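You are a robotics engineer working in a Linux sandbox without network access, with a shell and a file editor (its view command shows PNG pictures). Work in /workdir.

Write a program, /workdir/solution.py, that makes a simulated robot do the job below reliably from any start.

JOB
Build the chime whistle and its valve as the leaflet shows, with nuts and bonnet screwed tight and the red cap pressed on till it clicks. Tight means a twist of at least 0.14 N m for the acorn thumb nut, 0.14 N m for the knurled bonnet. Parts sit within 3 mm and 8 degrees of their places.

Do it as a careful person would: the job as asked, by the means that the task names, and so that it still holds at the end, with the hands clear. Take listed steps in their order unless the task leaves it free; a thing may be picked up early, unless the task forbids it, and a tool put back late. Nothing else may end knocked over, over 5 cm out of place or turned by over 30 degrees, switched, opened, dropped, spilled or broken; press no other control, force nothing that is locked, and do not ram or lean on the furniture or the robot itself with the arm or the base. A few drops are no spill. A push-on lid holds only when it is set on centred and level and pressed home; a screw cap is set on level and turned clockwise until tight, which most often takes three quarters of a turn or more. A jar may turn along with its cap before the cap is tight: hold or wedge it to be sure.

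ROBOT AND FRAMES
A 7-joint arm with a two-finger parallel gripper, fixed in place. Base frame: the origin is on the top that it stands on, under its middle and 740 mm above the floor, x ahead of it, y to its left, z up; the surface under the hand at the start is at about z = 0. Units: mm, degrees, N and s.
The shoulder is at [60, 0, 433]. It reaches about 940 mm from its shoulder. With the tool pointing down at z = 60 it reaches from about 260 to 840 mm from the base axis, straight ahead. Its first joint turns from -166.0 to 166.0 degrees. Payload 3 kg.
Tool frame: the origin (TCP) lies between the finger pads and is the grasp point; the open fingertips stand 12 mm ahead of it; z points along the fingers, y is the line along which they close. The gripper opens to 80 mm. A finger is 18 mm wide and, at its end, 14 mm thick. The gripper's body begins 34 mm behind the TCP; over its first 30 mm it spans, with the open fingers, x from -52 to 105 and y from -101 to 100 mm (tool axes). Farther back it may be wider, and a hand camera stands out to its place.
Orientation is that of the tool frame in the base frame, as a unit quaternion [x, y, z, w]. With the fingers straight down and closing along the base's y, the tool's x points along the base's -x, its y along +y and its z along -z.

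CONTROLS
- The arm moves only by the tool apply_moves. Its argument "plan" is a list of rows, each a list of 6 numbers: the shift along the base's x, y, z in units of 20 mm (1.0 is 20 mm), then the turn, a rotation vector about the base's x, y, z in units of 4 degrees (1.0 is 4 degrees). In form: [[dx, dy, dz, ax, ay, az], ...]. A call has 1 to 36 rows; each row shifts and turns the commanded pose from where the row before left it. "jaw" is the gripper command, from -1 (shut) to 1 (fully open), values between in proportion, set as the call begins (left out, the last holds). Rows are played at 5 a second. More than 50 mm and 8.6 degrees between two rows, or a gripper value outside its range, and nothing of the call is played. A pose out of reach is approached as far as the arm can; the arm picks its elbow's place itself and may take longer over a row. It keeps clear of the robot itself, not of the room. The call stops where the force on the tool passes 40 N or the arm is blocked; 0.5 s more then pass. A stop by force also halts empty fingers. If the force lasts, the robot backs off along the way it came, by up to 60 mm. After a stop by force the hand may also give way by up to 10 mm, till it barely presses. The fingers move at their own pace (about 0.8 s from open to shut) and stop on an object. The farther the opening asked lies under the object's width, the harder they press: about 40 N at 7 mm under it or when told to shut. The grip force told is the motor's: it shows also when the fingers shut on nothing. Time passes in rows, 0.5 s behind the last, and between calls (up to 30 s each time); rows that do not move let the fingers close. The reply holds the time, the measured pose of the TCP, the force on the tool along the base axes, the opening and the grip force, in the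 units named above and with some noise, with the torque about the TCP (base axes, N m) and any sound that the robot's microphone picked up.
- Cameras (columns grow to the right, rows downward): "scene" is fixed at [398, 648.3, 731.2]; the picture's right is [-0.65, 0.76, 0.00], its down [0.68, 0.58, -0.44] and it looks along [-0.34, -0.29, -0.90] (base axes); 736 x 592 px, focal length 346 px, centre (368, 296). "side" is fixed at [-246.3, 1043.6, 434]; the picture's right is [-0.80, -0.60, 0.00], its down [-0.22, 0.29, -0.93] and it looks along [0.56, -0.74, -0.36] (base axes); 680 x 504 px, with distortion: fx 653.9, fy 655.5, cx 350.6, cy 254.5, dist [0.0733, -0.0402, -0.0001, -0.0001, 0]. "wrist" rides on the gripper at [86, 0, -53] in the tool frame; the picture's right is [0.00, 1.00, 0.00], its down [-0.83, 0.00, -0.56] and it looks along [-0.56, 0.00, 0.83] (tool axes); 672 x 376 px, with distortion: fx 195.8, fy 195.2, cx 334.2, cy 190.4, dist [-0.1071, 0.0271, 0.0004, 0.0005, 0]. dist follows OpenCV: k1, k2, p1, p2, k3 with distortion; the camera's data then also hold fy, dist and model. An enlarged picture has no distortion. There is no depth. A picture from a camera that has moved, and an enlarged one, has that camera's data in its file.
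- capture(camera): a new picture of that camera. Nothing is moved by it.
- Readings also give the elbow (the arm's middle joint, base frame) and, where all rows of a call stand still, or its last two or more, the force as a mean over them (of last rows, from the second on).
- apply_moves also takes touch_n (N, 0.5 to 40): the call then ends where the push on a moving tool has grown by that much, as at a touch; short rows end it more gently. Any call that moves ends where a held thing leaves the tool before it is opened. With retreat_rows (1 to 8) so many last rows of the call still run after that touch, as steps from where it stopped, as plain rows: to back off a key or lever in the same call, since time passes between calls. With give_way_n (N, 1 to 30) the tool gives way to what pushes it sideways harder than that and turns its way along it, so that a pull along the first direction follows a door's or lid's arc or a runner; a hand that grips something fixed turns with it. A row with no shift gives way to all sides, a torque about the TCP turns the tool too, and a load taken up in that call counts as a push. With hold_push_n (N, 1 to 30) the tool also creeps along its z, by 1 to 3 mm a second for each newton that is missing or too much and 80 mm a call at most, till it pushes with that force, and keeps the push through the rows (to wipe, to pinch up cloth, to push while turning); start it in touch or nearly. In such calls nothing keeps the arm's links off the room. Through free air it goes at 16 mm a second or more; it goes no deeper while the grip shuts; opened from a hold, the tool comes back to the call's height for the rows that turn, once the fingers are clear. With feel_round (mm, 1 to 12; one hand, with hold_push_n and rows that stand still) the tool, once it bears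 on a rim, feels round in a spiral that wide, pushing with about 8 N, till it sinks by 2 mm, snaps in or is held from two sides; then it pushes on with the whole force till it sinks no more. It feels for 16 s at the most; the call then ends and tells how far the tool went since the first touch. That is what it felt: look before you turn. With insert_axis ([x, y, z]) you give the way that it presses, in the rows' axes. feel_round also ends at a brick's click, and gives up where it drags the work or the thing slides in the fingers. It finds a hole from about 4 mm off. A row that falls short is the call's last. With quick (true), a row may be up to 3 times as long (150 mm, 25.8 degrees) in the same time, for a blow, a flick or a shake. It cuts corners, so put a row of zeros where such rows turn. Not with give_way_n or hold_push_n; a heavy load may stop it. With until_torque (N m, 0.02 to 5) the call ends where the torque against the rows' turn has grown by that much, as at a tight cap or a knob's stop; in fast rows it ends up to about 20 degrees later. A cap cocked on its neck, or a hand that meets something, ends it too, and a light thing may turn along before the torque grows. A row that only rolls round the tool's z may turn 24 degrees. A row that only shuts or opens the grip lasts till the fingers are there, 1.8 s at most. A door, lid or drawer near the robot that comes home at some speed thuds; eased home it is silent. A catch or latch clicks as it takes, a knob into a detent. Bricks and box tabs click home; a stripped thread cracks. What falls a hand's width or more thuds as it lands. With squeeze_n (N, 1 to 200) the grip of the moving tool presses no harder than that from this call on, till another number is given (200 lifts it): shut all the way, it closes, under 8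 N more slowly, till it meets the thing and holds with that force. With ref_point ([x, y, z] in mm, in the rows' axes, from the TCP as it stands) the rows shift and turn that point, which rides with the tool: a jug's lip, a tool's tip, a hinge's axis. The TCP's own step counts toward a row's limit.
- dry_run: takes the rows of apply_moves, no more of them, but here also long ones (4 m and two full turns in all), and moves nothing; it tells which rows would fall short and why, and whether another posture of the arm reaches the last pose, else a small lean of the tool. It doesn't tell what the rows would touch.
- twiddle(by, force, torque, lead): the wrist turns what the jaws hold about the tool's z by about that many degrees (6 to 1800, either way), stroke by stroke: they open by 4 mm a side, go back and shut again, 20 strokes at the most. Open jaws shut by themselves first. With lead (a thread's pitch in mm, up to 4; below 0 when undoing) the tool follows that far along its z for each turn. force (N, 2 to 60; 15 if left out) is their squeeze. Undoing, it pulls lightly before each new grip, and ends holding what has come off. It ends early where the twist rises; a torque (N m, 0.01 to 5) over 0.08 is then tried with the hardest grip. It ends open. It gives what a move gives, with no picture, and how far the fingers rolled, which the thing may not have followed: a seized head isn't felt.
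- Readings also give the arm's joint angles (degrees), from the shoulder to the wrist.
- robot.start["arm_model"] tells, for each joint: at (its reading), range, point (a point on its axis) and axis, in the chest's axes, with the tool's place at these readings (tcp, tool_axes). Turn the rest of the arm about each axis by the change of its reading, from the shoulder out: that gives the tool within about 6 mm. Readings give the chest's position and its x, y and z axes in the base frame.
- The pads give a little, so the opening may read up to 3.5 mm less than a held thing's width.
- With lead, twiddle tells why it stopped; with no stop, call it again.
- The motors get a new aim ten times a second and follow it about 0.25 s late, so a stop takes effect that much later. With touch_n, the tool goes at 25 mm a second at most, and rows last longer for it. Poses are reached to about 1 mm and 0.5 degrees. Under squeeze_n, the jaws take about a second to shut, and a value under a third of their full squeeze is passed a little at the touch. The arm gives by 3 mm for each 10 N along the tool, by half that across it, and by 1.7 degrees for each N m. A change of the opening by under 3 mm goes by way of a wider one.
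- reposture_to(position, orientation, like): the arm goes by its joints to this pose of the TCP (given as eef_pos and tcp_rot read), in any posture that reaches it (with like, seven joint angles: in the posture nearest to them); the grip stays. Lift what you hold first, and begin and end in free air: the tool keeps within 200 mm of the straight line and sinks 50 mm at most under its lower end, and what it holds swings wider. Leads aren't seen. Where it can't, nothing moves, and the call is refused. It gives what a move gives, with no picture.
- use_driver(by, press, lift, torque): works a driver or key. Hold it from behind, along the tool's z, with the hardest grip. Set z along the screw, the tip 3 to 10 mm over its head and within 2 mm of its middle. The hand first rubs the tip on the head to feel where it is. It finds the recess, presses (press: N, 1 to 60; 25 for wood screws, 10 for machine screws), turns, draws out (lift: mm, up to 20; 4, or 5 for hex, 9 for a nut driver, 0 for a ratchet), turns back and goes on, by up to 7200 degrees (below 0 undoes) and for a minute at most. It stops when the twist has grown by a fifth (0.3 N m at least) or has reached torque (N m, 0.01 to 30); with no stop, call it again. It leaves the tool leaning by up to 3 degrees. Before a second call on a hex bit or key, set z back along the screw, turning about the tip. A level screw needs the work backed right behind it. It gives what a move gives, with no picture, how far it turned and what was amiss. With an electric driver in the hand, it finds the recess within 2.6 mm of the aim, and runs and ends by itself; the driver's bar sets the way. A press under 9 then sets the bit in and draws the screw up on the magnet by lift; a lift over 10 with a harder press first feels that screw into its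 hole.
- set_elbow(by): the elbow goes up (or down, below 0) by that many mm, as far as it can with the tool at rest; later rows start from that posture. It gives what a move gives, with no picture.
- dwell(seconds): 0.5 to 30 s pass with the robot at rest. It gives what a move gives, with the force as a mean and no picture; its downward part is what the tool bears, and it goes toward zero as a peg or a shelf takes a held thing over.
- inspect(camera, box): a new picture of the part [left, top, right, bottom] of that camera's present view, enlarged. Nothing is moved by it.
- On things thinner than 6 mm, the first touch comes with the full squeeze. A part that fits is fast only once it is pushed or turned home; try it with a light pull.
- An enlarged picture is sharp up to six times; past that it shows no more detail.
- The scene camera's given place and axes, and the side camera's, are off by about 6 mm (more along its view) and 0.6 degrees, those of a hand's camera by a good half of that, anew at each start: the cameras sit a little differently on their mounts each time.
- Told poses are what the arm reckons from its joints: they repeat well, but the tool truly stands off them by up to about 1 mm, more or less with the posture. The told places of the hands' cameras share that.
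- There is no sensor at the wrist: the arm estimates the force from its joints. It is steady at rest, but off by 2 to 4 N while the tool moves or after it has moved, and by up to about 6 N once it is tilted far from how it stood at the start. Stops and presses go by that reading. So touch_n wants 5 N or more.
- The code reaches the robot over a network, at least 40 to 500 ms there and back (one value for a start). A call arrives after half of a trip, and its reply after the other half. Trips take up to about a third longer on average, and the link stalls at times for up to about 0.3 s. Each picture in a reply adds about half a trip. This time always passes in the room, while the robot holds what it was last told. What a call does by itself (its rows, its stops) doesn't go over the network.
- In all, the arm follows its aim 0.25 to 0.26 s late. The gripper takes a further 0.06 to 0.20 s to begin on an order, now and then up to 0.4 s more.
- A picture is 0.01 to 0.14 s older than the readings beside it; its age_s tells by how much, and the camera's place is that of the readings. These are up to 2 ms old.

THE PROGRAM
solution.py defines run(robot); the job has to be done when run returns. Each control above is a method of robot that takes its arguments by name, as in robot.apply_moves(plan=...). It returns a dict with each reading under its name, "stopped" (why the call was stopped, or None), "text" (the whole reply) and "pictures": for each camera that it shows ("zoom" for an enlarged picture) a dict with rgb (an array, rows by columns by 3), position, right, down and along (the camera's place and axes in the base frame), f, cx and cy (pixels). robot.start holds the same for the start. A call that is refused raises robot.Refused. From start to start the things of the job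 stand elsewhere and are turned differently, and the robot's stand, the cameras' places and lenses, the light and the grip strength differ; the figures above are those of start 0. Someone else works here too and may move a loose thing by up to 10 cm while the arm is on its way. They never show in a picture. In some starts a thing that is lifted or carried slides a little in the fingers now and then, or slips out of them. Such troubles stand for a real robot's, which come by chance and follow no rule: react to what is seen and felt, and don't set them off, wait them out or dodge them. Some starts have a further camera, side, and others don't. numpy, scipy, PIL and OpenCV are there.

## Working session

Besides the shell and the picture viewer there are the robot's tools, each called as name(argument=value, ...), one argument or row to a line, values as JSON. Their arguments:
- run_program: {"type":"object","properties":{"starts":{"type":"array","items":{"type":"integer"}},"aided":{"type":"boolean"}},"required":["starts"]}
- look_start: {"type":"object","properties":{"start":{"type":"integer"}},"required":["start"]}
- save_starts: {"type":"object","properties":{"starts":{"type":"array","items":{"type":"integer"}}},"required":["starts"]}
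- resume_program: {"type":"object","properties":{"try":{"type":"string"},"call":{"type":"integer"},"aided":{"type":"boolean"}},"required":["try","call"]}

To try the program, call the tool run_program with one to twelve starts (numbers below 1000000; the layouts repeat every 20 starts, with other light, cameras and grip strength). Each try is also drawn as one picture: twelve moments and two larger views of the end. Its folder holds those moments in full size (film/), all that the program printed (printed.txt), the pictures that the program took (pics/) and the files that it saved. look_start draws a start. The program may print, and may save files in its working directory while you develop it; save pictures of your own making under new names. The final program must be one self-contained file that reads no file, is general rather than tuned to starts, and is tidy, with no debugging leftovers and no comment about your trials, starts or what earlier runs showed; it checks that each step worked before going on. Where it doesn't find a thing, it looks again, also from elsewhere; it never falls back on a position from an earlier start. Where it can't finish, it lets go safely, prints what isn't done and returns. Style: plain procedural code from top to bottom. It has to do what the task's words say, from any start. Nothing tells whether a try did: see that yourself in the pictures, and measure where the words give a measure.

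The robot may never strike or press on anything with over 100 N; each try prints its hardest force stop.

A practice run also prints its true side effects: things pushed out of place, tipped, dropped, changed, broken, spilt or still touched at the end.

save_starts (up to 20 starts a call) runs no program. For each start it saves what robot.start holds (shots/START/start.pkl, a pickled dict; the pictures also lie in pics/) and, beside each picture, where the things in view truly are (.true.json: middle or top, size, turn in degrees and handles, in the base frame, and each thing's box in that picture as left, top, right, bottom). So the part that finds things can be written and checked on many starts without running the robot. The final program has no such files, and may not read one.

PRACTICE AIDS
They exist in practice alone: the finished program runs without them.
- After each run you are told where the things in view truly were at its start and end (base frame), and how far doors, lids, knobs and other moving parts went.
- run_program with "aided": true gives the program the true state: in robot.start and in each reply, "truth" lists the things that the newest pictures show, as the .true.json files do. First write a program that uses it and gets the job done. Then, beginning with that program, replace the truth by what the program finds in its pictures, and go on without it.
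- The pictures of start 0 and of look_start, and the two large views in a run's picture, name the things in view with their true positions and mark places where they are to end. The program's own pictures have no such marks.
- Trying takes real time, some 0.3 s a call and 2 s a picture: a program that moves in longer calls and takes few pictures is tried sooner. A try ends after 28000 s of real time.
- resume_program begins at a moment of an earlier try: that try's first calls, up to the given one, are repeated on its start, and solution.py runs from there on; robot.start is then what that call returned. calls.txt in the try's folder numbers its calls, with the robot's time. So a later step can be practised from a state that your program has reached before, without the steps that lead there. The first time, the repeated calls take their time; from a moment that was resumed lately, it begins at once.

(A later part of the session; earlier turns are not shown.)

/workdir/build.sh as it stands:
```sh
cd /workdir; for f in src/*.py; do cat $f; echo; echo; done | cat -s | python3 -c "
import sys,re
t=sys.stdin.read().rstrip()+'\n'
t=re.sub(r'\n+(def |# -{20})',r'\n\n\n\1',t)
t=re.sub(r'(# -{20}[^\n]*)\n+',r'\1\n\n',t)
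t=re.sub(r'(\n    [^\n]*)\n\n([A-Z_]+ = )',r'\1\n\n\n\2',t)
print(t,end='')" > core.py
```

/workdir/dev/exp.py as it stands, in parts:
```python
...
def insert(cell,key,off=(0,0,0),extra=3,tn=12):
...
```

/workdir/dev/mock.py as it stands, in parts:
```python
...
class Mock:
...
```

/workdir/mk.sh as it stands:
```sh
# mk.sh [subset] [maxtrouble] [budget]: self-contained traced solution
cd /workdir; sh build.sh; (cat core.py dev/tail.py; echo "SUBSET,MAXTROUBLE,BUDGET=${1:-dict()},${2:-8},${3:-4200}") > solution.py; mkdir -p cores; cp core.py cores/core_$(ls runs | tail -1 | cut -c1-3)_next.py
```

run_program(
  starts=[100,101,111,113],
)

```text
start 100: the program crashed; ended at 2 s after 1 calls; force stops 0; side effects: none; picture: runs/022_start100/film.png
truly, at the start (base frame, mm): whistle manifold middle [354.0, 301.0, 70.0], turned -83.0 degrees; small steam chamber middle [125.0, 365.0, 11.0], turned 69.0 degrees; small whistle spindle middle [127.0, 622.0, 9.0], turned 82.0 degrees; small whistle bell middle [529.0, 566.0, 23.0], turned 33.0 degrees; middle steam chamber middle [265.0, 470.0, 11.0], turned 145.0 degrees; middle whistle spindle middle [269.0, 742.0, 35.0], turned 119.0 degrees; middle whistle bell middle [249.0, 362.0, 29.0], turned -115.0 degrees; large steam chamber middle [185.0, 554.0, 21.0], turned 106.0 degrees; large whistle spindle middle [468.0, 591.0, 52.0], turned 167.0 degrees; large whistle bell middle [215.0, 278.0, 36.0], turned -34.0 degrees; valve spring middle [238.0, 175.0, 15.0], turned 52.0 degrees; valve plunger middle [304.0, 152.0, 6.0], turned -159.0 degrees; acorn thumb nut middle [295.0, -64.0, 23.0], turned -150.0 degrees; acorn thumb nut middle [231.0, -138.0, 13.0], turned -129.0 degrees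; acorn thumb nut middle [209.0, 36.0, 23.0], turned 102.0 degrees; knurled bonnet middle [377.0, -113.0, 17.0], turned -97.0 degrees
truly, at the end (base frame, mm): whistle manifold middle [354.0, 301.0, 70.0], turned -83.0 degrees; small steam chamber middle [125.0, 365.0, 11.0], turned 69.0 degrees; small whistle spindle middle [127.0, 622.0, 9.0], turned 82.0 degrees; small whistle bell middle [529.0, 566.0, 23.0], turned 33.0 degrees; middle steam chamber middle [265.0, 470.0, 11.0], turned 145.0 degrees; middle whistle spindle middle [269.0, 742.0, 35.0], turned 119.0 degrees; middle whistle bell middle [249.0, 362.0, 29.0], turned -115.0 degrees; large steam chamber middle [185.0, 554.0, 21.0], turned 106.0 degrees; large whistle spindle middle [468.0, 591.0, 52.0], turned 167.0 degrees; large whistle bell middle [215.0, 278.0, 36.0], turned -34.0 degrees; valve plunger middle [304.0, 152.0, 6.0], turned -159.0 degrees; acorn thumb nut middle [295.0, -64.0, 23.0], turned -150.0 degrees; acorn thumb nut middle [231.0, -138.0, 13.0], turned -129.0 degrees; acorn thumb nut middle [209.0, 36.0, 23.0], turned 102.0 degrees; knurled bonnet middle [377.0, -113.0, 17.0], turned -97.0 degrees; red valve cap middle [464.0, -20.0, 18.0], turned 110.0 degrees
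Traceback (most recent call last):
  File "solution.py", line 2102, in run
    _run(robot)
    ~~~~^^^^^^^
  File "solution.py", line 2053, in run
    views = survey_furniture(cell)
  File "solution.py", line 1233, in survey_furniture
    views += look_around(cell, azimuths, reach)
             ~~~~~~~~~~~^^^^^^^^^^^^^^^^^^^^^^^
  File "solution.py", line 1199, in look_around
    swing(cell, posture_for(room_of(cell), p, R, cell['joints'])[0])
    ~~~~~^^^^^^^^^^^^^^^^^^^^^^^^^^^^^^^^^^^^^^^^^^^^^^^^^^^^^^^^^^^
  File "solution.py", line 1123, in swing
    reply = send(cell, 'reposture_to', position=origins[-1].tolist(), like=like.tolist(),
  File "solution.py", line 1021, in send
    reply = getattr(cell['robot'], control)(**arguments)
  File "solution.py", line 2078, in call
    s.log(s.n,control[:7],*[f'{k}={v}' for k,v in b.items()],'->',*[f'{k[:3]}={r[k]}' for k in('time','eef_pos','force','wrist_torque','opening','joint angles') if k in r])
    ~~~~~^^^^^^^^^^^^^^^^^^^^^^^^^^^^^^^^^^^^^^^^^^^^^^^^^^^^^^^^^^^^^^^^^^^^^^^^^^^^^^^^^^^^^^^^^^^^^^^^^^^^^^^^^^^^^^^^^^^^^^^^^^^^^^^^^^^^^^^^^^^^^^^^^^^^^^^^^^^^^^^^^^^
  File "solution.py", line 2084, in log
    with open('trace.txt','a') as f: print(*a,file=f)
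                                     ~~~~~^^^^^^^^^^^
TypeError: print() got an unexpected keyword argument 'file'

start 101: the program crashed; ended at 2 s after 1 calls; force stops 0; side effects: none; picture: runs/022_start101/film.png
truly, at the start (base frame, mm): whistle manifold middle [384.0, -93.0, 70.0], turned -134.0 degrees; small steam chamber middle [366.0, 6.0, 11.0], turned -121.0 degrees; small whistle spindle middle [390.0, -218.0, 29.0], turned 51.0 degrees; small whistle bell middle [665.0, 223.0, 23.0], turned 111.0 degrees; middle steam chamber middle [648.0, 280.0, 11.0], turned -55.0 degrees; middle whistle spindle middle [569.0, 282.0, 45.0], turned 75.0 degrees; middle whistle bell middle [500.0, 224.0, 39.0], turned 76.0 degrees; large steam chamber middle [572.0, 109.0, 21.0], turned -42.0 degrees; large whistle spindle middle [430.0, 202.0, 52.0], turned -8.0 degrees; large whistle bell middle [308.0, 55.0, 36.0], turned -158.0 degrees; valve spring middle [182.0, -13.0, 15.0], turned -84.0 degrees; valve plunger middle [204.0, -203.0, 32.0], turned -124.0 degrees; acorn thumb nut middle [152.0, -196.0, 23.0], turned 134.0 degrees; acorn thumb nut middle [451.0, -134.0, 13.0], turned -63.0 degrees; acorn thumb nut middle [263.0, -338.0, 23.0], turned -147.0 degrees; knurled bonnet middle [92.0, -455.0, 17.0], turned 42.0 degrees
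truly, at the end (base frame, mm): whistle manifold middle [384.0, -93.0, 70.0], turned -134.0 degrees; small steam chamber middle [366.0, 6.0, 11.0], turned -121.0 degrees; small whistle spindle middle [390.0, -218.0, 29.0], turned 51.0 degrees; small whistle bell middle [665.0, 223.0, 23.0], turned 111.0 degrees; middle steam chamber middle [648.0, 280.0, 11.0], turned -55.0 degrees; middle whistle spindle middle [569.0, 282.0, 45.0], turned 75.0 degrees; middle whistle bell middle [500.0, 224.0, 39.0], turned 76.0 degrees; large steam chamber middle [572.0, 109.0, 21.0], turned -42.0 degrees; large whistle spindle middle [430.0, 202.0, 52.0], turned -8.0 degrees; large whistle bell middle [308.0, 55.0, 36.0], turned -158.0 degrees; valve spring middle [182.0, -13.0, 15.0], turned -84.0 degrees; valve plunger middle [204.0, -203.0, 32.0], turned -124.0 degrees; acorn thumb nut middle [152.0, -196.0, 23.0], turned 134.0 degrees; acorn thumb nut middle [451.0, -134.0, 13.0], turned -63.0 degrees; acorn thumb nut middle [263.0, -338.0, 23.0], turned -147.0 degrees; knurled bonnet middle [92.0, -455.0, 17.0], turned 42.0 degrees
Traceback (most recent call last):
  File "solution.py", line 2102, in run
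    _run(robot)
    ~~~~^^^^^^^
  File "solution.py", line 2053, in run
    views = survey_furniture(cell)
  File "solution.py", line 1233, in survey_furniture
    views += look_around(cell, azimuths, reach)
             ~~~~~~~~~~~^^^^^^^^^^^^^^^^^^^^^^^
  File "solution.py", line 1199, in look_around
    swing(cell, posture_for(room_of(cell), p, R, cell['joints'])[0])
    ~~~~~^^^^^^^^^^^^^^^^^^^^^^^^^^^^^^^^^^^^^^^^^^^^^^^^^^^^^^^^^^^
  File "solution.py", line 1123, in swing
    reply = send(cell, 'reposture_to', position=origins[-1].tolist(), like=like.tolist(),
  File "solution.py", line 1021, in send
    reply = getattr(cell['robot'], control)(**arguments)
  File "solution.py", line 2078, in call
    s.log(s.n,control[:7],*[f'{k}={v}' for k,v in b.items()],'->',*[f'{k[:3]}={r[k]}' for k in('time','eef_pos','force','wrist_torque','opening','joint angles') if k in r])
    ~~~~~^^^^^^^^^^^^^^^^^^^^^^^^^^^^^^^^^^^^^^^^^^^^^^^^^^^^^^^^^^^^^^^^^^^^^^^^^^^^^^^^^^^^^^^^^^^^^^^^^^^^^^^^^^^^^^^^^^^^^^^^^^^^^^^^^^^^^^^^^^^^^^^^^^^^^^^^^^^^^^^^^^^
  File "solution.py", line 2084, in log
    with open('trace.txt','a') as f: print(*a,file=f)
                                     ~~~~~^^^^^^^^^^^
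TypeError: print() got an unexpected keyword argument 'file'

start 111: the program crashed; ended at 2 s after 1 calls; force stops 0; side effects: none; picture: runs/022_start111/film.png
truly, at the start (base frame, mm): whistle manifold middle [358.0, -75.0, 70.0], turned -134.0 degrees; small steam chamber middle [565.0, 290.0, 21.0], turned 164.0 degrees; small whistle spindle middle [596.0, 95.0, 39.0], turned 142.0 degrees; small whistle bell middle [745.0, 9.0, 13.0], turned 34.0 degrees; middle steam chamber middle [528.0, 228.0, 21.0], turned -51.0 degrees; middle whistle spindle middle [716.0, 173.0, 35.0], turned -150.0 degrees; middle whistle bell middle [310.0, 25.0, 29.0], turned 7.0 degrees; large steam chamber middle [393.0, 184.0, 14.0], turned -70.0 degrees; large whistle spindle middle [405.0, 260.0, 12.0], turned 36.0 degrees; large whistle bell middle [633.0, 299.0, 18.0], turned 130.0 degrees; valve spring middle [206.0, -499.0, 15.0], turned -110.0 degrees; valve plunger middle [108.0, -437.0, 22.0], turned -111.0 degrees; acorn thumb nut middle [253.0, -57.0, 13.0], turned 161.0 degrees; acorn thumb nut middle [32.0, -283.0, 23.0], turned -131.0 degrees; acorn thumb nut middle [380.0, -221.0, 13.0], turned 28.0 degrees; knurled bonnet middle [218.0, -182.0, 17.0], turned 100.0 degrees
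truly, at the end (base frame, mm): whistle manifold middle [358.0, -75.0, 70.0], turned -134.0 degrees; small steam chamber middle [565.0, 290.0, 21.0], turned 164.0 degrees; small whistle spindle middle [596.0, 95.0, 39.0], turned 142.0 degrees; small whistle bell middle [745.0, 9.0, 13.0], turned 34.0 degrees; middle steam chamber middle [528.0, 228.0, 21.0], turned -51.0 degrees; middle whistle spindle middle [716.0, 173.0, 35.0], turned -150.0 degrees; middle whistle bell middle [310.0, 25.0, 29.0], turned 7.0 degrees; large steam chamber middle [393.0, 184.0, 14.0], turned -70.0 degrees; large whistle spindle middle [405.0, 260.0, 12.0], turned 36.0 degrees; large whistle bell middle [633.0, 299.0, 18.0], turned 130.0 degrees; valve spring middle [206.0, -499.0, 15.0], turned -110.0 degrees; valve plunger middle [108.0, -437.0, 22.0], turned -111.0 degrees; acorn thumb nut middle [253.0, -57.0, 13.0], turned 161.0 degrees; acorn thumb nut middle [32.0, -283.0, 23.0], turned -131.0 degrees; acorn thumb nut middle [380.0, -221.0, 13.0], turned 28.0 degrees; knurled bonnet middle [218.0, -182.0, 17.0], turned 100.0 degrees
Traceback (most recent call last):
  File "solution.py", line 2102, in run
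    _run(robot)
    ~~~~^^^^^^^
  File "solution.py", line 2053, in run
    views = survey_furniture(cell)
  File "solution.py", line 1233, in survey_furniture
    views += look_around(cell, azimuths, reach)
             ~~~~~~~~~~~^^^^^^^^^^^^^^^^^^^^^^^
  File "solution.py", line 1199, in look_around
    swing(cell, posture_for(room_of(cell), p, R, cell['joints'])[0])
    ~~~~~^^^^^^^^^^^^^^^^^^^^^^^^^^^^^^^^^^^^^^^^^^^^^^^^^^^^^^^^^^^
  File "solution.py", line 1123, in swing
    reply = send(cell, 'reposture_to', position=origins[-1].tolist(), like=like.tolist(),
  File "solution.py", line 1021, in send
    reply = getattr(cell['robot'], control)(**arguments)
  File "solution.py", line 2078, in call
    s.log(s.n,control[:7],*[f'{k}={v}' for k,v in b.items()],'->',*[f'{k[:3]}={r[k]}' for k in('time','eef_pos','force','wrist_torque','opening','joint angles') if k in r])
    ~~~~~^^^^^^^^^^^^^^^^^^^^^^^^^^^^^^^^^^^^^^^^^^^^^^^^^^^^^^^^^^^^^^^^^^^^^^^^^^^^^^^^^^^^^^^^^^^^^^^^^^^^^^^^^^^^^^^^^^^^^^^^^^^^^^^^^^^^^^^^^^^^^^^^^^^^^^^^^^^^^^^^^^^
  File "solution.py", line 2084, in log
    with open('trace.txt','a') as f: print(*a,file=f)
                                     ~~~~~^^^^^^^^^^^
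TypeError: print() got an unexpected keyword argument 'file'

start 113: the program crashed; ended at 2 s after 1 calls; force stops 0; side effects: none; picture: runs/022_start113/film.png
truly, at the start (base frame, mm): whistle manifold middle [263.0, -400.0, 70.0], turned -19.0 degrees; small steam chamber middle [158.0, -162.0, 21.0], turned 168.0 degrees; small whistle spindle middle [421.0, -52.0, 39.0], turned 94.0 degrees; small whistle bell middle [125.0, -234.0, 23.0], turned 169.0 degrees; middle steam chamber middle [361.0, -88.0, 21.0], turned 119.0 degrees; middle whistle spindle middle [299.0, 47.0, 35.0], turned -141.0 degrees; middle whistle bell middle [380.0, -254.0, 29.0], turned 177.0 degrees; large steam chamber middle [240.0, 57.0, 11.0], turned -88.0 degrees; large whistle spindle middle [387.0, 28.0, 42.0], turned -6.0 degrees; large whistle bell middle [242.0, -16.0, 46.0], turned -20.0 degrees; valve spring middle [362.0, -601.0, 25.0], turned 25.0 degrees; valve plunger middle [148.0, -530.0, 22.0], turned -20.0 degrees; acorn thumb nut middle [450.0, -755.0, 23.0], turned -144.0 degrees; acorn thumb nut middle [187.0, -715.0, 23.0], turned 87.0 degrees; acorn thumb nut middle [478.0, -667.0, 8.0], turned 82.0 degrees; knurled bonnet middle [483.0, -724.0, 13.0], turned 96.0 degrees
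truly, at the end (base frame, mm): whistle manifold middle [263.0, -400.0, 70.0], turned -19.0 degrees; small steam chamber middle [158.0, -162.0, 21.0], turned 168.0 degrees; small whistle spindle middle [421.0, -52.0, 39.0], turned 94.0 degrees; small whistle bell middle [125.0, -234.0, 23.0], turned 169.0 degrees; middle steam chamber middle [361.0, -88.0, 21.0], turned 119.0 degrees; middle whistle spindle middle [299.0, 47.0, 35.0], turned -141.0 degrees; middle whistle bell middle [380.0, -254.0, 29.0], turned 177.0 degrees; large steam chamber middle [240.0, 57.0, 11.0], turned -88.0 degrees; large whistle spindle middle [387.0, 28.0, 42.0], turned -6.0 degrees; large whistle bell middle [242.0, -16.0, 46.0], turned -20.0 degrees; valve spring middle [362.0, -601.0, 25.0], turned 25.0 degrees; valve plunger middle [148.0, -530.0, 22.0], turned -20.0 degrees; acorn thumb nut middle [450.0, -755.0, 23.0], turned -144.0 degrees; acorn thumb nut middle [187.0, -715.0, 23.0], turned 87.0 degrees; acorn thumb nut middle [478.0, -667.0, 8.0], turned 82.0 degrees; knurled bonnet middle [483.0, -724.0, 13.0], turned 96.0 degrees
Traceback (most recent call last):
  File "solution.py", line 2102, in run
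    _run(robot)
    ~~~~^^^^^^^
  File "solution.py", line 2053, in run
    views = survey_furniture(cell)
  File "solution.py", line 1233, in survey_furniture
    views += look_around(cell, azimuths, reach)
             ~~~~~~~~~~~^^^^^^^^^^^^^^^^^^^^^^^
  File "solution.py", line 1199, in look_around
    swing(cell, posture_for(room_of(cell), p, R, cell['joints'])[0])
    ~~~~~^^^^^^^^^^^^^^^^^^^^^^^^^^^^^^^^^^^^^^^^^^^^^^^^^^^^^^^^^^^
  File "solution.py", line 1123, in swing
    reply = send(cell, 'reposture_to', position=origins[-1].tolist(), like=like.tolist(),
  File "solution.py", line 1021, in send
    reply = getattr(cell['robot'], control)(**arguments)
  File "solution.py", line 2078, in call
    s.log(s.n,control[:7],*[f'{k}={v}' for k,v in b.items()],'->',*[f'{k[:3]}={r[k]}' for k in('time','eef_pos','force','wrist_torque','opening','joint angles') if k in r])
    ~~~~~^^^^^^^^^^^^^^^^^^^^^^^^^^^^^^^^^^^^^^^^^^^^^^^^^^^^^^^^^^^^^^^^^^^^^^^^^^^^^^^^^^^^^^^^^^^^^^^^^^^^^^^^^^^^^^^^^^^^^^^^^^^^^^^^^^^^^^^^^^^^^^^^^^^^^^^^^^^^^^^^^^^
  File "solution.py", line 2084, in log
    with open('trace.txt','a') as f: print(*a,file=f)
                                     ~~~~~^^^^^^^^^^^
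TypeError: print() got an unexpected keyword argument 'file'
```

```bash
cd /workdir; export OMP_NUM_THREADS=1; sed -i "s/as f: print(\*a,file=f)/as f: _print(*a,file=f)/" dev/tail.py
cat > dev/smoke.py <<'E'
"""runs solution.py on the mock: smoke.py layout [subset]"""
import sys,runpy;sys.path.insert(0,'/workdir/dev')
from mock import *
os.makedirs('/tmp/smoke_start1',exist_ok=True);os.chdir('/tmp/smoke_start1')
t=open('/workdir/solution.py').read()
if len(sys.argv)>2: t+=f'\nSUBSET={{1:{sys.argv[2]}}}\n'
open('s.py','w').write(t);runpy.run_path('s.py')['run'](Mock(int(sys.argv[1])))
E
sh mk.sh; timeout 400 python3 dev/smoke.py 5 "[0,15]" 2>&1 | tail -12; tail -3 /tmp/smoke_start1/trace.txt
```

```text
   [seat] small chamber [-0.04  0.06] 34.0 0.0 lean 0 turned None
   [seat] red cap [0.54 0.48] -0.7 0.0 lean 0 turned None
[127 131s] end, real 49 cpu 50
126 apply_m plan=3x[ 0.  0. 10.  0.  0.  0.] -> tim=128.66227191196964 eef=[312.7, -308.1, 212.0] for=[0, 0, 0] wri=[0, 0, 0] ope=7.000000000000002 joi=[-50.64256812758295, 1.9076752288329986, -1.4721682179448193e-10, 156.6015022676284, -5.564450136600871e-12, 21.49060113441506, -10.642568127724243]
127 apply_m plan=1x[0. 0. 0. 0. 0. 0.] jaw=1.0 -> tim=130.59227191196962 eef=[312.7, -308.1, 212.0] for=[0, 0, 0] wri=[0, 0, 0] ope=80.0 joi=[-50.64256812758295, 1.9076752288330308, -1.472168183639525e-10, 156.6015022676284, -5.564345703795494e-12, 21.49060113441503, -10.642568127724243]
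## end, real 49 cpu 50
```

run_program(
  starts=[100,101,111,113],
)

```text
start 100: the program ran to its end; ended at 962 s after 581 calls; force stops 0; side effects: none; picture: runs/023_start100/film.png
truly, at the start (base frame, mm): whistle manifold middle [354.0, 301.0, 70.0], turned -83.0 degrees; small steam chamber middle [125.0, 365.0, 11.0], turned 69.0 degrees; small whistle spindle middle [127.0, 622.0, 9.0], turned 82.0 degrees; small whistle bell middle [529.0, 566.0, 23.0], turned 33.0 degrees; middle steam chamber middle [265.0, 470.0, 11.0], turned 145.0 degrees; middle whistle spindle middle [269.0, 742.0, 35.0], turned 119.0 degrees; middle whistle bell middle [249.0, 362.0, 29.0], turned -115.0 degrees; large steam chamber middle [185.0, 554.0, 21.0], turned 106.0 degrees; large whistle spindle middle [468.0, 591.0, 52.0], turned 167.0 degrees; large whistle bell middle [215.0, 278.0, 36.0], turned -34.0 degrees; valve spring middle [238.0, 175.0, 15.0], turned 52.0 degrees; valve plunger middle [304.0, 152.0, 6.0], turned -159.0 degrees; acorn thumb nut middle [295.0, -64.0, 23.0], turned -150.0 degrees; acorn thumb nut middle [231.0, -138.0, 13.0], turned -129.0 degrees; acorn thumb nut middle [209.0, 36.0, 23.0], turned 102.0 degrees; knurled bonnet middle [377.0, -113.0, 17.0], turned -97.0 degrees
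truly, at the end (base frame, mm): whistle manifold middle [354.0, 301.0, 70.0], turned -83.0 degrees; small steam chamber middle [342.0, 393.0, 43.0], turned 44.0 degrees; small whistle spindle middle [342.0, 393.0, 73.0], turned -158.0 degrees; small whistle bell middle [342.0, 393.0, 84.0], turned 20.0 degrees; middle steam chamber middle [349.0, 337.0, 43.0], turned 134.0 degrees; middle whistle spindle middle [349.0, 337.0, 79.0], turned 86.0 degrees; middle whistle bell middle [349.0, 337.0, 90.0], turned -116.0 degrees; large steam chamber middle [357.0, 276.0, 43.0], turned 64.0 degrees; large whistle spindle middle [357.0, 276.0, 86.0], turned 153.0 degrees; large whistle bell middle [357.0, 276.0, 97.0], turned -47.0 degrees; valve plunger middle [365.0, 210.0, 88.0], turned 126.0 degrees; acorn thumb nut middle [350.0, 337.0, 132.0], turned -59.0 degrees; acorn thumb nut middle [357.0, 276.0, 147.0], turned 21.0 degrees; acorn thumb nut middle [343.0, 393.0, 119.0], turned 33.0 degrees; knurled bonnet middle [366.0, 210.0, 76.0], turned 153.0 degrees; red valve cap middle [366.0, 210.0, 110.0], turned 156.0 degrees
[465 776s] plunger: the plunger could not be approached
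[581 962s] end, real 2306 cpu 101

start 101: the program ran to its end; ended at 1161 s after 686 calls; force stops 0; side effects: none; picture: runs/023_start101/film.png
truly, at the start (base frame, mm): whistle manifold middle [384.0, -93.0, 70.0], turned -134.0 degrees; small steam chamber middle [366.0, 6.0, 11.0], turned -121.0 degrees; small whistle spindle middle [390.0, -218.0, 29.0], turned 51.0 degrees; small whistle bell middle [665.0, 223.0, 23.0], turned 111.0 degrees; middle steam chamber middle [648.0, 280.0, 11.0], turned -55.0 degrees; middle whistle spindle middle [569.0, 282.0, 45.0], turned 75.0 degrees; middle whistle bell middle [500.0, 224.0, 39.0], turned 76.0 degrees; large steam chamber middle [572.0, 109.0, 21.0], turned -42.0 degrees; large whistle spindle middle [430.0, 202.0, 52.0], turned -8.0 degrees; large whistle bell middle [308.0, 55.0, 36.0], turned -158.0 degrees; valve spring middle [182.0, -13.0, 15.0], turned -84.0 degrees; valve plunger middle [204.0, -203.0, 32.0], turned -124.0 degrees; acorn thumb nut middle [152.0, -196.0, 23.0], turned 134.0 degrees; acorn thumb nut middle [451.0, -134.0, 13.0], turned -63.0 degrees; acorn thumb nut middle [263.0, -338.0, 23.0], turned -147.0 degrees; knurled bonnet middle [92.0, -455.0, 17.0], turned 42.0 degrees
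truly, at the end (base frame, mm): whistle manifold middle [384.0, -92.0, 70.0], turned -134.0 degrees; small steam chamber middle [448.0, -27.0, 42.0], turned -127.0 degrees; small whistle spindle middle [448.0, -27.0, 72.0], turned 88.0 degrees; small whistle bell middle [448.0, -27.0, 83.0], turned 85.0 degrees; middle steam chamber middle [409.0, -67.0, 42.0], turned -91.0 degrees; middle whistle spindle middle [409.0, -66.0, 79.0], turned 56.0 degrees; middle whistle bell middle [409.0, -67.0, 90.0], turned 68.0 degrees; large steam chamber middle [366.0, -111.0, 42.0], turned -76.0 degrees; large whistle spindle middle [366.0, -111.0, 86.0], turned -163.0 degrees; large whistle bell middle [365.0, -111.0, 97.0], turned 166.0 degrees; valve spring middle [319.0, -158.0, 59.0], turned -136.0 degrees; valve plunger middle [319.0, -158.0, 88.0], turned -144.0 degrees; acorn thumb nut middle [448.0, -27.0, 118.0], turned 20.0 degrees; acorn thumb nut middle [409.0, -67.0, 131.0], turned -86.0 degrees; acorn thumb nut middle [365.0, -111.0, 145.0], turned -118.0 degrees; knurled bonnet middle [319.0, -158.0, 73.0], turned 53.0 degrees
[370 576s] nut on the small bell: a move fell short (None)
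[373 580s] nut on the small bell: a move fell short (None)
[379 587s] nut on the small bell: a move fell short (None)
[382 591s] nut on the small bell: a move fell short (None)
[385 594s] nut on the small bell: a move fell short (None)
[388 598s] nut on the small bell: a move fell short (None)
[680 1160s] end, real 2888 cpu 128

start 111: the program crashed; ended at 898 s after 472 calls; force stops 0; side effects: none; picture: runs/023_start111/film.png
truly, at the start (base frame, mm): whistle manifold middle [358.0, -75.0, 70.0], turned -134.0 degrees; small steam chamber middle [565.0, 290.0, 21.0], turned 164.0 degrees; small whistle spindle middle [596.0, 95.0, 39.0], turned 142.0 degrees; small whistle bell middle [745.0, 9.0, 13.0], turned 34.0 degrees; middle steam chamber middle [528.0, 228.0, 21.0], turned -51.0 degrees; middle whistle spindle middle [716.0, 173.0, 35.0], turned -150.0 degrees; middle whistle bell middle [310.0, 25.0, 29.0], turned 7.0 degrees; large steam chamber middle [393.0, 184.0, 14.0], turned -70.0 degrees; large whistle spindle middle [405.0, 260.0, 12.0], turned 36.0 degrees; large whistle bell middle [633.0, 299.0, 18.0], turned 130.0 degrees; valve spring middle [206.0, -499.0, 15.0], turned -110.0 degrees; valve plunger middle [108.0, -437.0, 22.0], turned -111.0 degrees; acorn thumb nut middle [253.0, -57.0, 13.0], turned 161.0 degrees; acorn thumb nut middle [32.0, -283.0, 23.0], turned -131.0 degrees; acorn thumb nut middle [380.0, -221.0, 13.0], turned 28.0 degrees; knurled bonnet middle [218.0, -182.0, 17.0], turned 100.0 degrees
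truly, at the end (base frame, mm): whistle manifold middle [358.0, -75.0, 70.0], turned -134.0 degrees; small steam chamber middle [421.0, -9.0, 42.0], turned 130.0 degrees; small whistle spindle middle [422.0, -9.0, 72.0], turned 138.0 degrees; small whistle bell middle [421.0, -9.0, 83.0], turned -84.0 degrees; middle steam chamber middle [382.0, -49.0, 42.0], turned -84.0 degrees; middle whistle spindle middle [383.0, -49.0, 79.0], turned -153.0 degrees; middle whistle bell middle [382.0, -49.0, 90.0], turned 1.0 degrees; large steam chamber middle [340.0, -94.0, 43.0], turned -112.0 degrees; large whistle spindle middle [340.0, -93.0, 86.0], turned -64.0 degrees; large whistle bell middle [340.0, -93.0, 97.0], turned -109.0 degrees; valve spring middle [206.0, -499.0, 15.0], turned -110.0 degrees; valve plunger middle [108.0, -437.0, 22.0], turned -111.0 degrees; acorn thumb nut middle [383.0, -49.0, 131.0], turned 22.0 degrees; acorn thumb nut middle [422.0, -9.0, 118.0], turned -15.0 degrees; acorn thumb nut middle [339.0, -94.0, 151.0], turned -142.0 degrees; knurled bonnet middle [218.0, -182.0, 17.0], turned 100.0 degrees
Traceback (most recent call last):
  File "solution.py", line 2102, in run
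    _run(robot)
    ~~~~^^^^^^^
  File "solution.py", line 2056, in run
    carry_out(cell, steps[0])
    ~~~~~~~~~^^^^^^^^^^^^^^^^
  File "solution.py", line 2101, in carry_out
    _carry(cell,step)
    ~~~~~~^^^^^^^^^^^
  File "solution.py", line 2016, in carry_out
    tighten(cell, step)
    ~~~~~~~^^^^^^^^^^^^
  File "solution.py", line 1934, in tighten
    turned, stopped = sweep(cell, centre, min(span, 60 if stiff else span), span / 360 * (not stiff), 8 if stiff else 24,
                      ~~~~~^^^^^^^^^^^^^^^^^^^^^^^^^^^^^^^^^^^^^^^^^^^^^^^^^^^^^^^^^^^^^^^^^^^^^^^^^^^^^^^^^^^^^^^^^^^^^^
  File "solution.py", line 1896, in sweep
    reply = send(cell, 'apply_moves', plan=[[0.0] * 6] * ('jaw' in options) + rows, **options)
  File "solution.py", line 1021, in send
    reply = getattr(cell['robot'], control)(**arguments)
  File "solution.py", line 2074, in call
    try: r=getattr(s.robot,control)(**a)
           ~~~~~~~~~~~~~~~~~~~~~~~~^^^^^
Refused: the rows must be a list of 1 to 36 entries

start 113: the program ran to its end; ended at 605 s after 343 calls; force stops 0; side effects: none; picture: runs/023_start113/film.png
truly, at the start (base frame, mm): whistle manifold middle [263.0, -400.0, 70.0], turned -19.0 degrees; small steam chamber middle [158.0, -162.0, 21.0], turned 168.0 degrees; small whistle spindle middle [421.0, -52.0, 39.0], turned 94.0 degrees; small whistle bell middle [125.0, -234.0, 23.0], turned 169.0 degrees; middle steam chamber middle [361.0, -88.0, 21.0], turned 119.0 degrees; middle whistle spindle middle [299.0, 47.0, 35.0], turned -141.0 degrees; middle whistle bell middle [380.0, -254.0, 29.0], turned 177.0 degrees; large steam chamber middle [240.0, 57.0, 11.0], turned -88.0 degrees; large whistle spindle middle [387.0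, 28.0, 42.0], turned -6.0 degrees; large whistle bell middle [242.0, -16.0, 46.0], turned -20.0 degrees; valve spring middle [362.0, -601.0, 25.0], turned 25.0 degrees; valve plunger middle [148.0, -530.0, 22.0], turned -20.0 degrees; acorn thumb nut middle [450.0, -755.0, 23.0], turned -144.0 degrees; acorn thumb nut middle [187.0, -715.0, 23.0], turned 87.0 degrees; acorn thumb nut middle [478.0, -667.0, 8.0], turned 82.0 degrees; knurled bonnet middle [483.0, -724.0, 13.0], turned 96.0 degrees
truly, at the end (base frame, mm): whistle manifold middle [263.0, -400.0, 70.0], turned -19.0 degrees; small steam chamber middle [176.0, -370.0, 43.0], turned 83.0 degrees; small whistle spindle middle [176.0, -370.0, 72.0], turned 42.0 degrees; small whistle bell middle [175.0, -370.0, 83.0], turned -170.0 degrees; middle steam chamber middle [229.0, -388.0, 43.0], turned 65.0 degrees; middle whistle spindle middle [229.0, -388.0, 79.0], turned 58.0 degrees; middle whistle bell middle [229.0, -388.0, 90.0], turned 123.0 degrees; large steam chamber middle [287.0, -409.0, 43.0], turned -7.0 degrees; large whistle spindle middle [288.0, -408.0, 86.0], turned -76.0 degrees; large whistle bell middle [287.0, -408.0, 97.0], turned 166.0 degrees; valve spring middle [362.0, -601.0, 25.0], turned 25.0 degrees; valve plunger middle [148.0, -530.0, 22.0], turned -20.0 degrees; acorn thumb nut middle [450.0, -755.0, 23.0], turned -144.0 degrees; acorn thumb nut middle [176.0, -370.0, 118.0], turned 109.0 degrees; acorn thumb nut middle [478.0, -667.0, 8.0], turned 82.0 degrees; knurled bonnet middle [483.0, -724.0, 13.0], turned 96.0 degrees
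[337 570s] nut on the middle bell: the nut cannot be taken
[337 570s] nut on the middle bell: the nut cannot be taken
[337 570s] nut on the middle bell: the nut cannot be taken
[337 570s] nut on the middle bell: the nut cannot be taken
[337 570s] nut on the middle bell: the nut cannot be taken
[337 570s] nut on the middle bell: the nut cannot be taken
[337 570s] nut on the middle bell: the nut cannot be taken
[337 570s] nut on the middle bell: the nut cannot be taken
[337 570s] Stopping: dev: too many tries. Not done: nut on the middle bell, nut on the large bell, spring, plunger, bonnet, red cap.
[340 604s] end, real 1295 cpu 229
```

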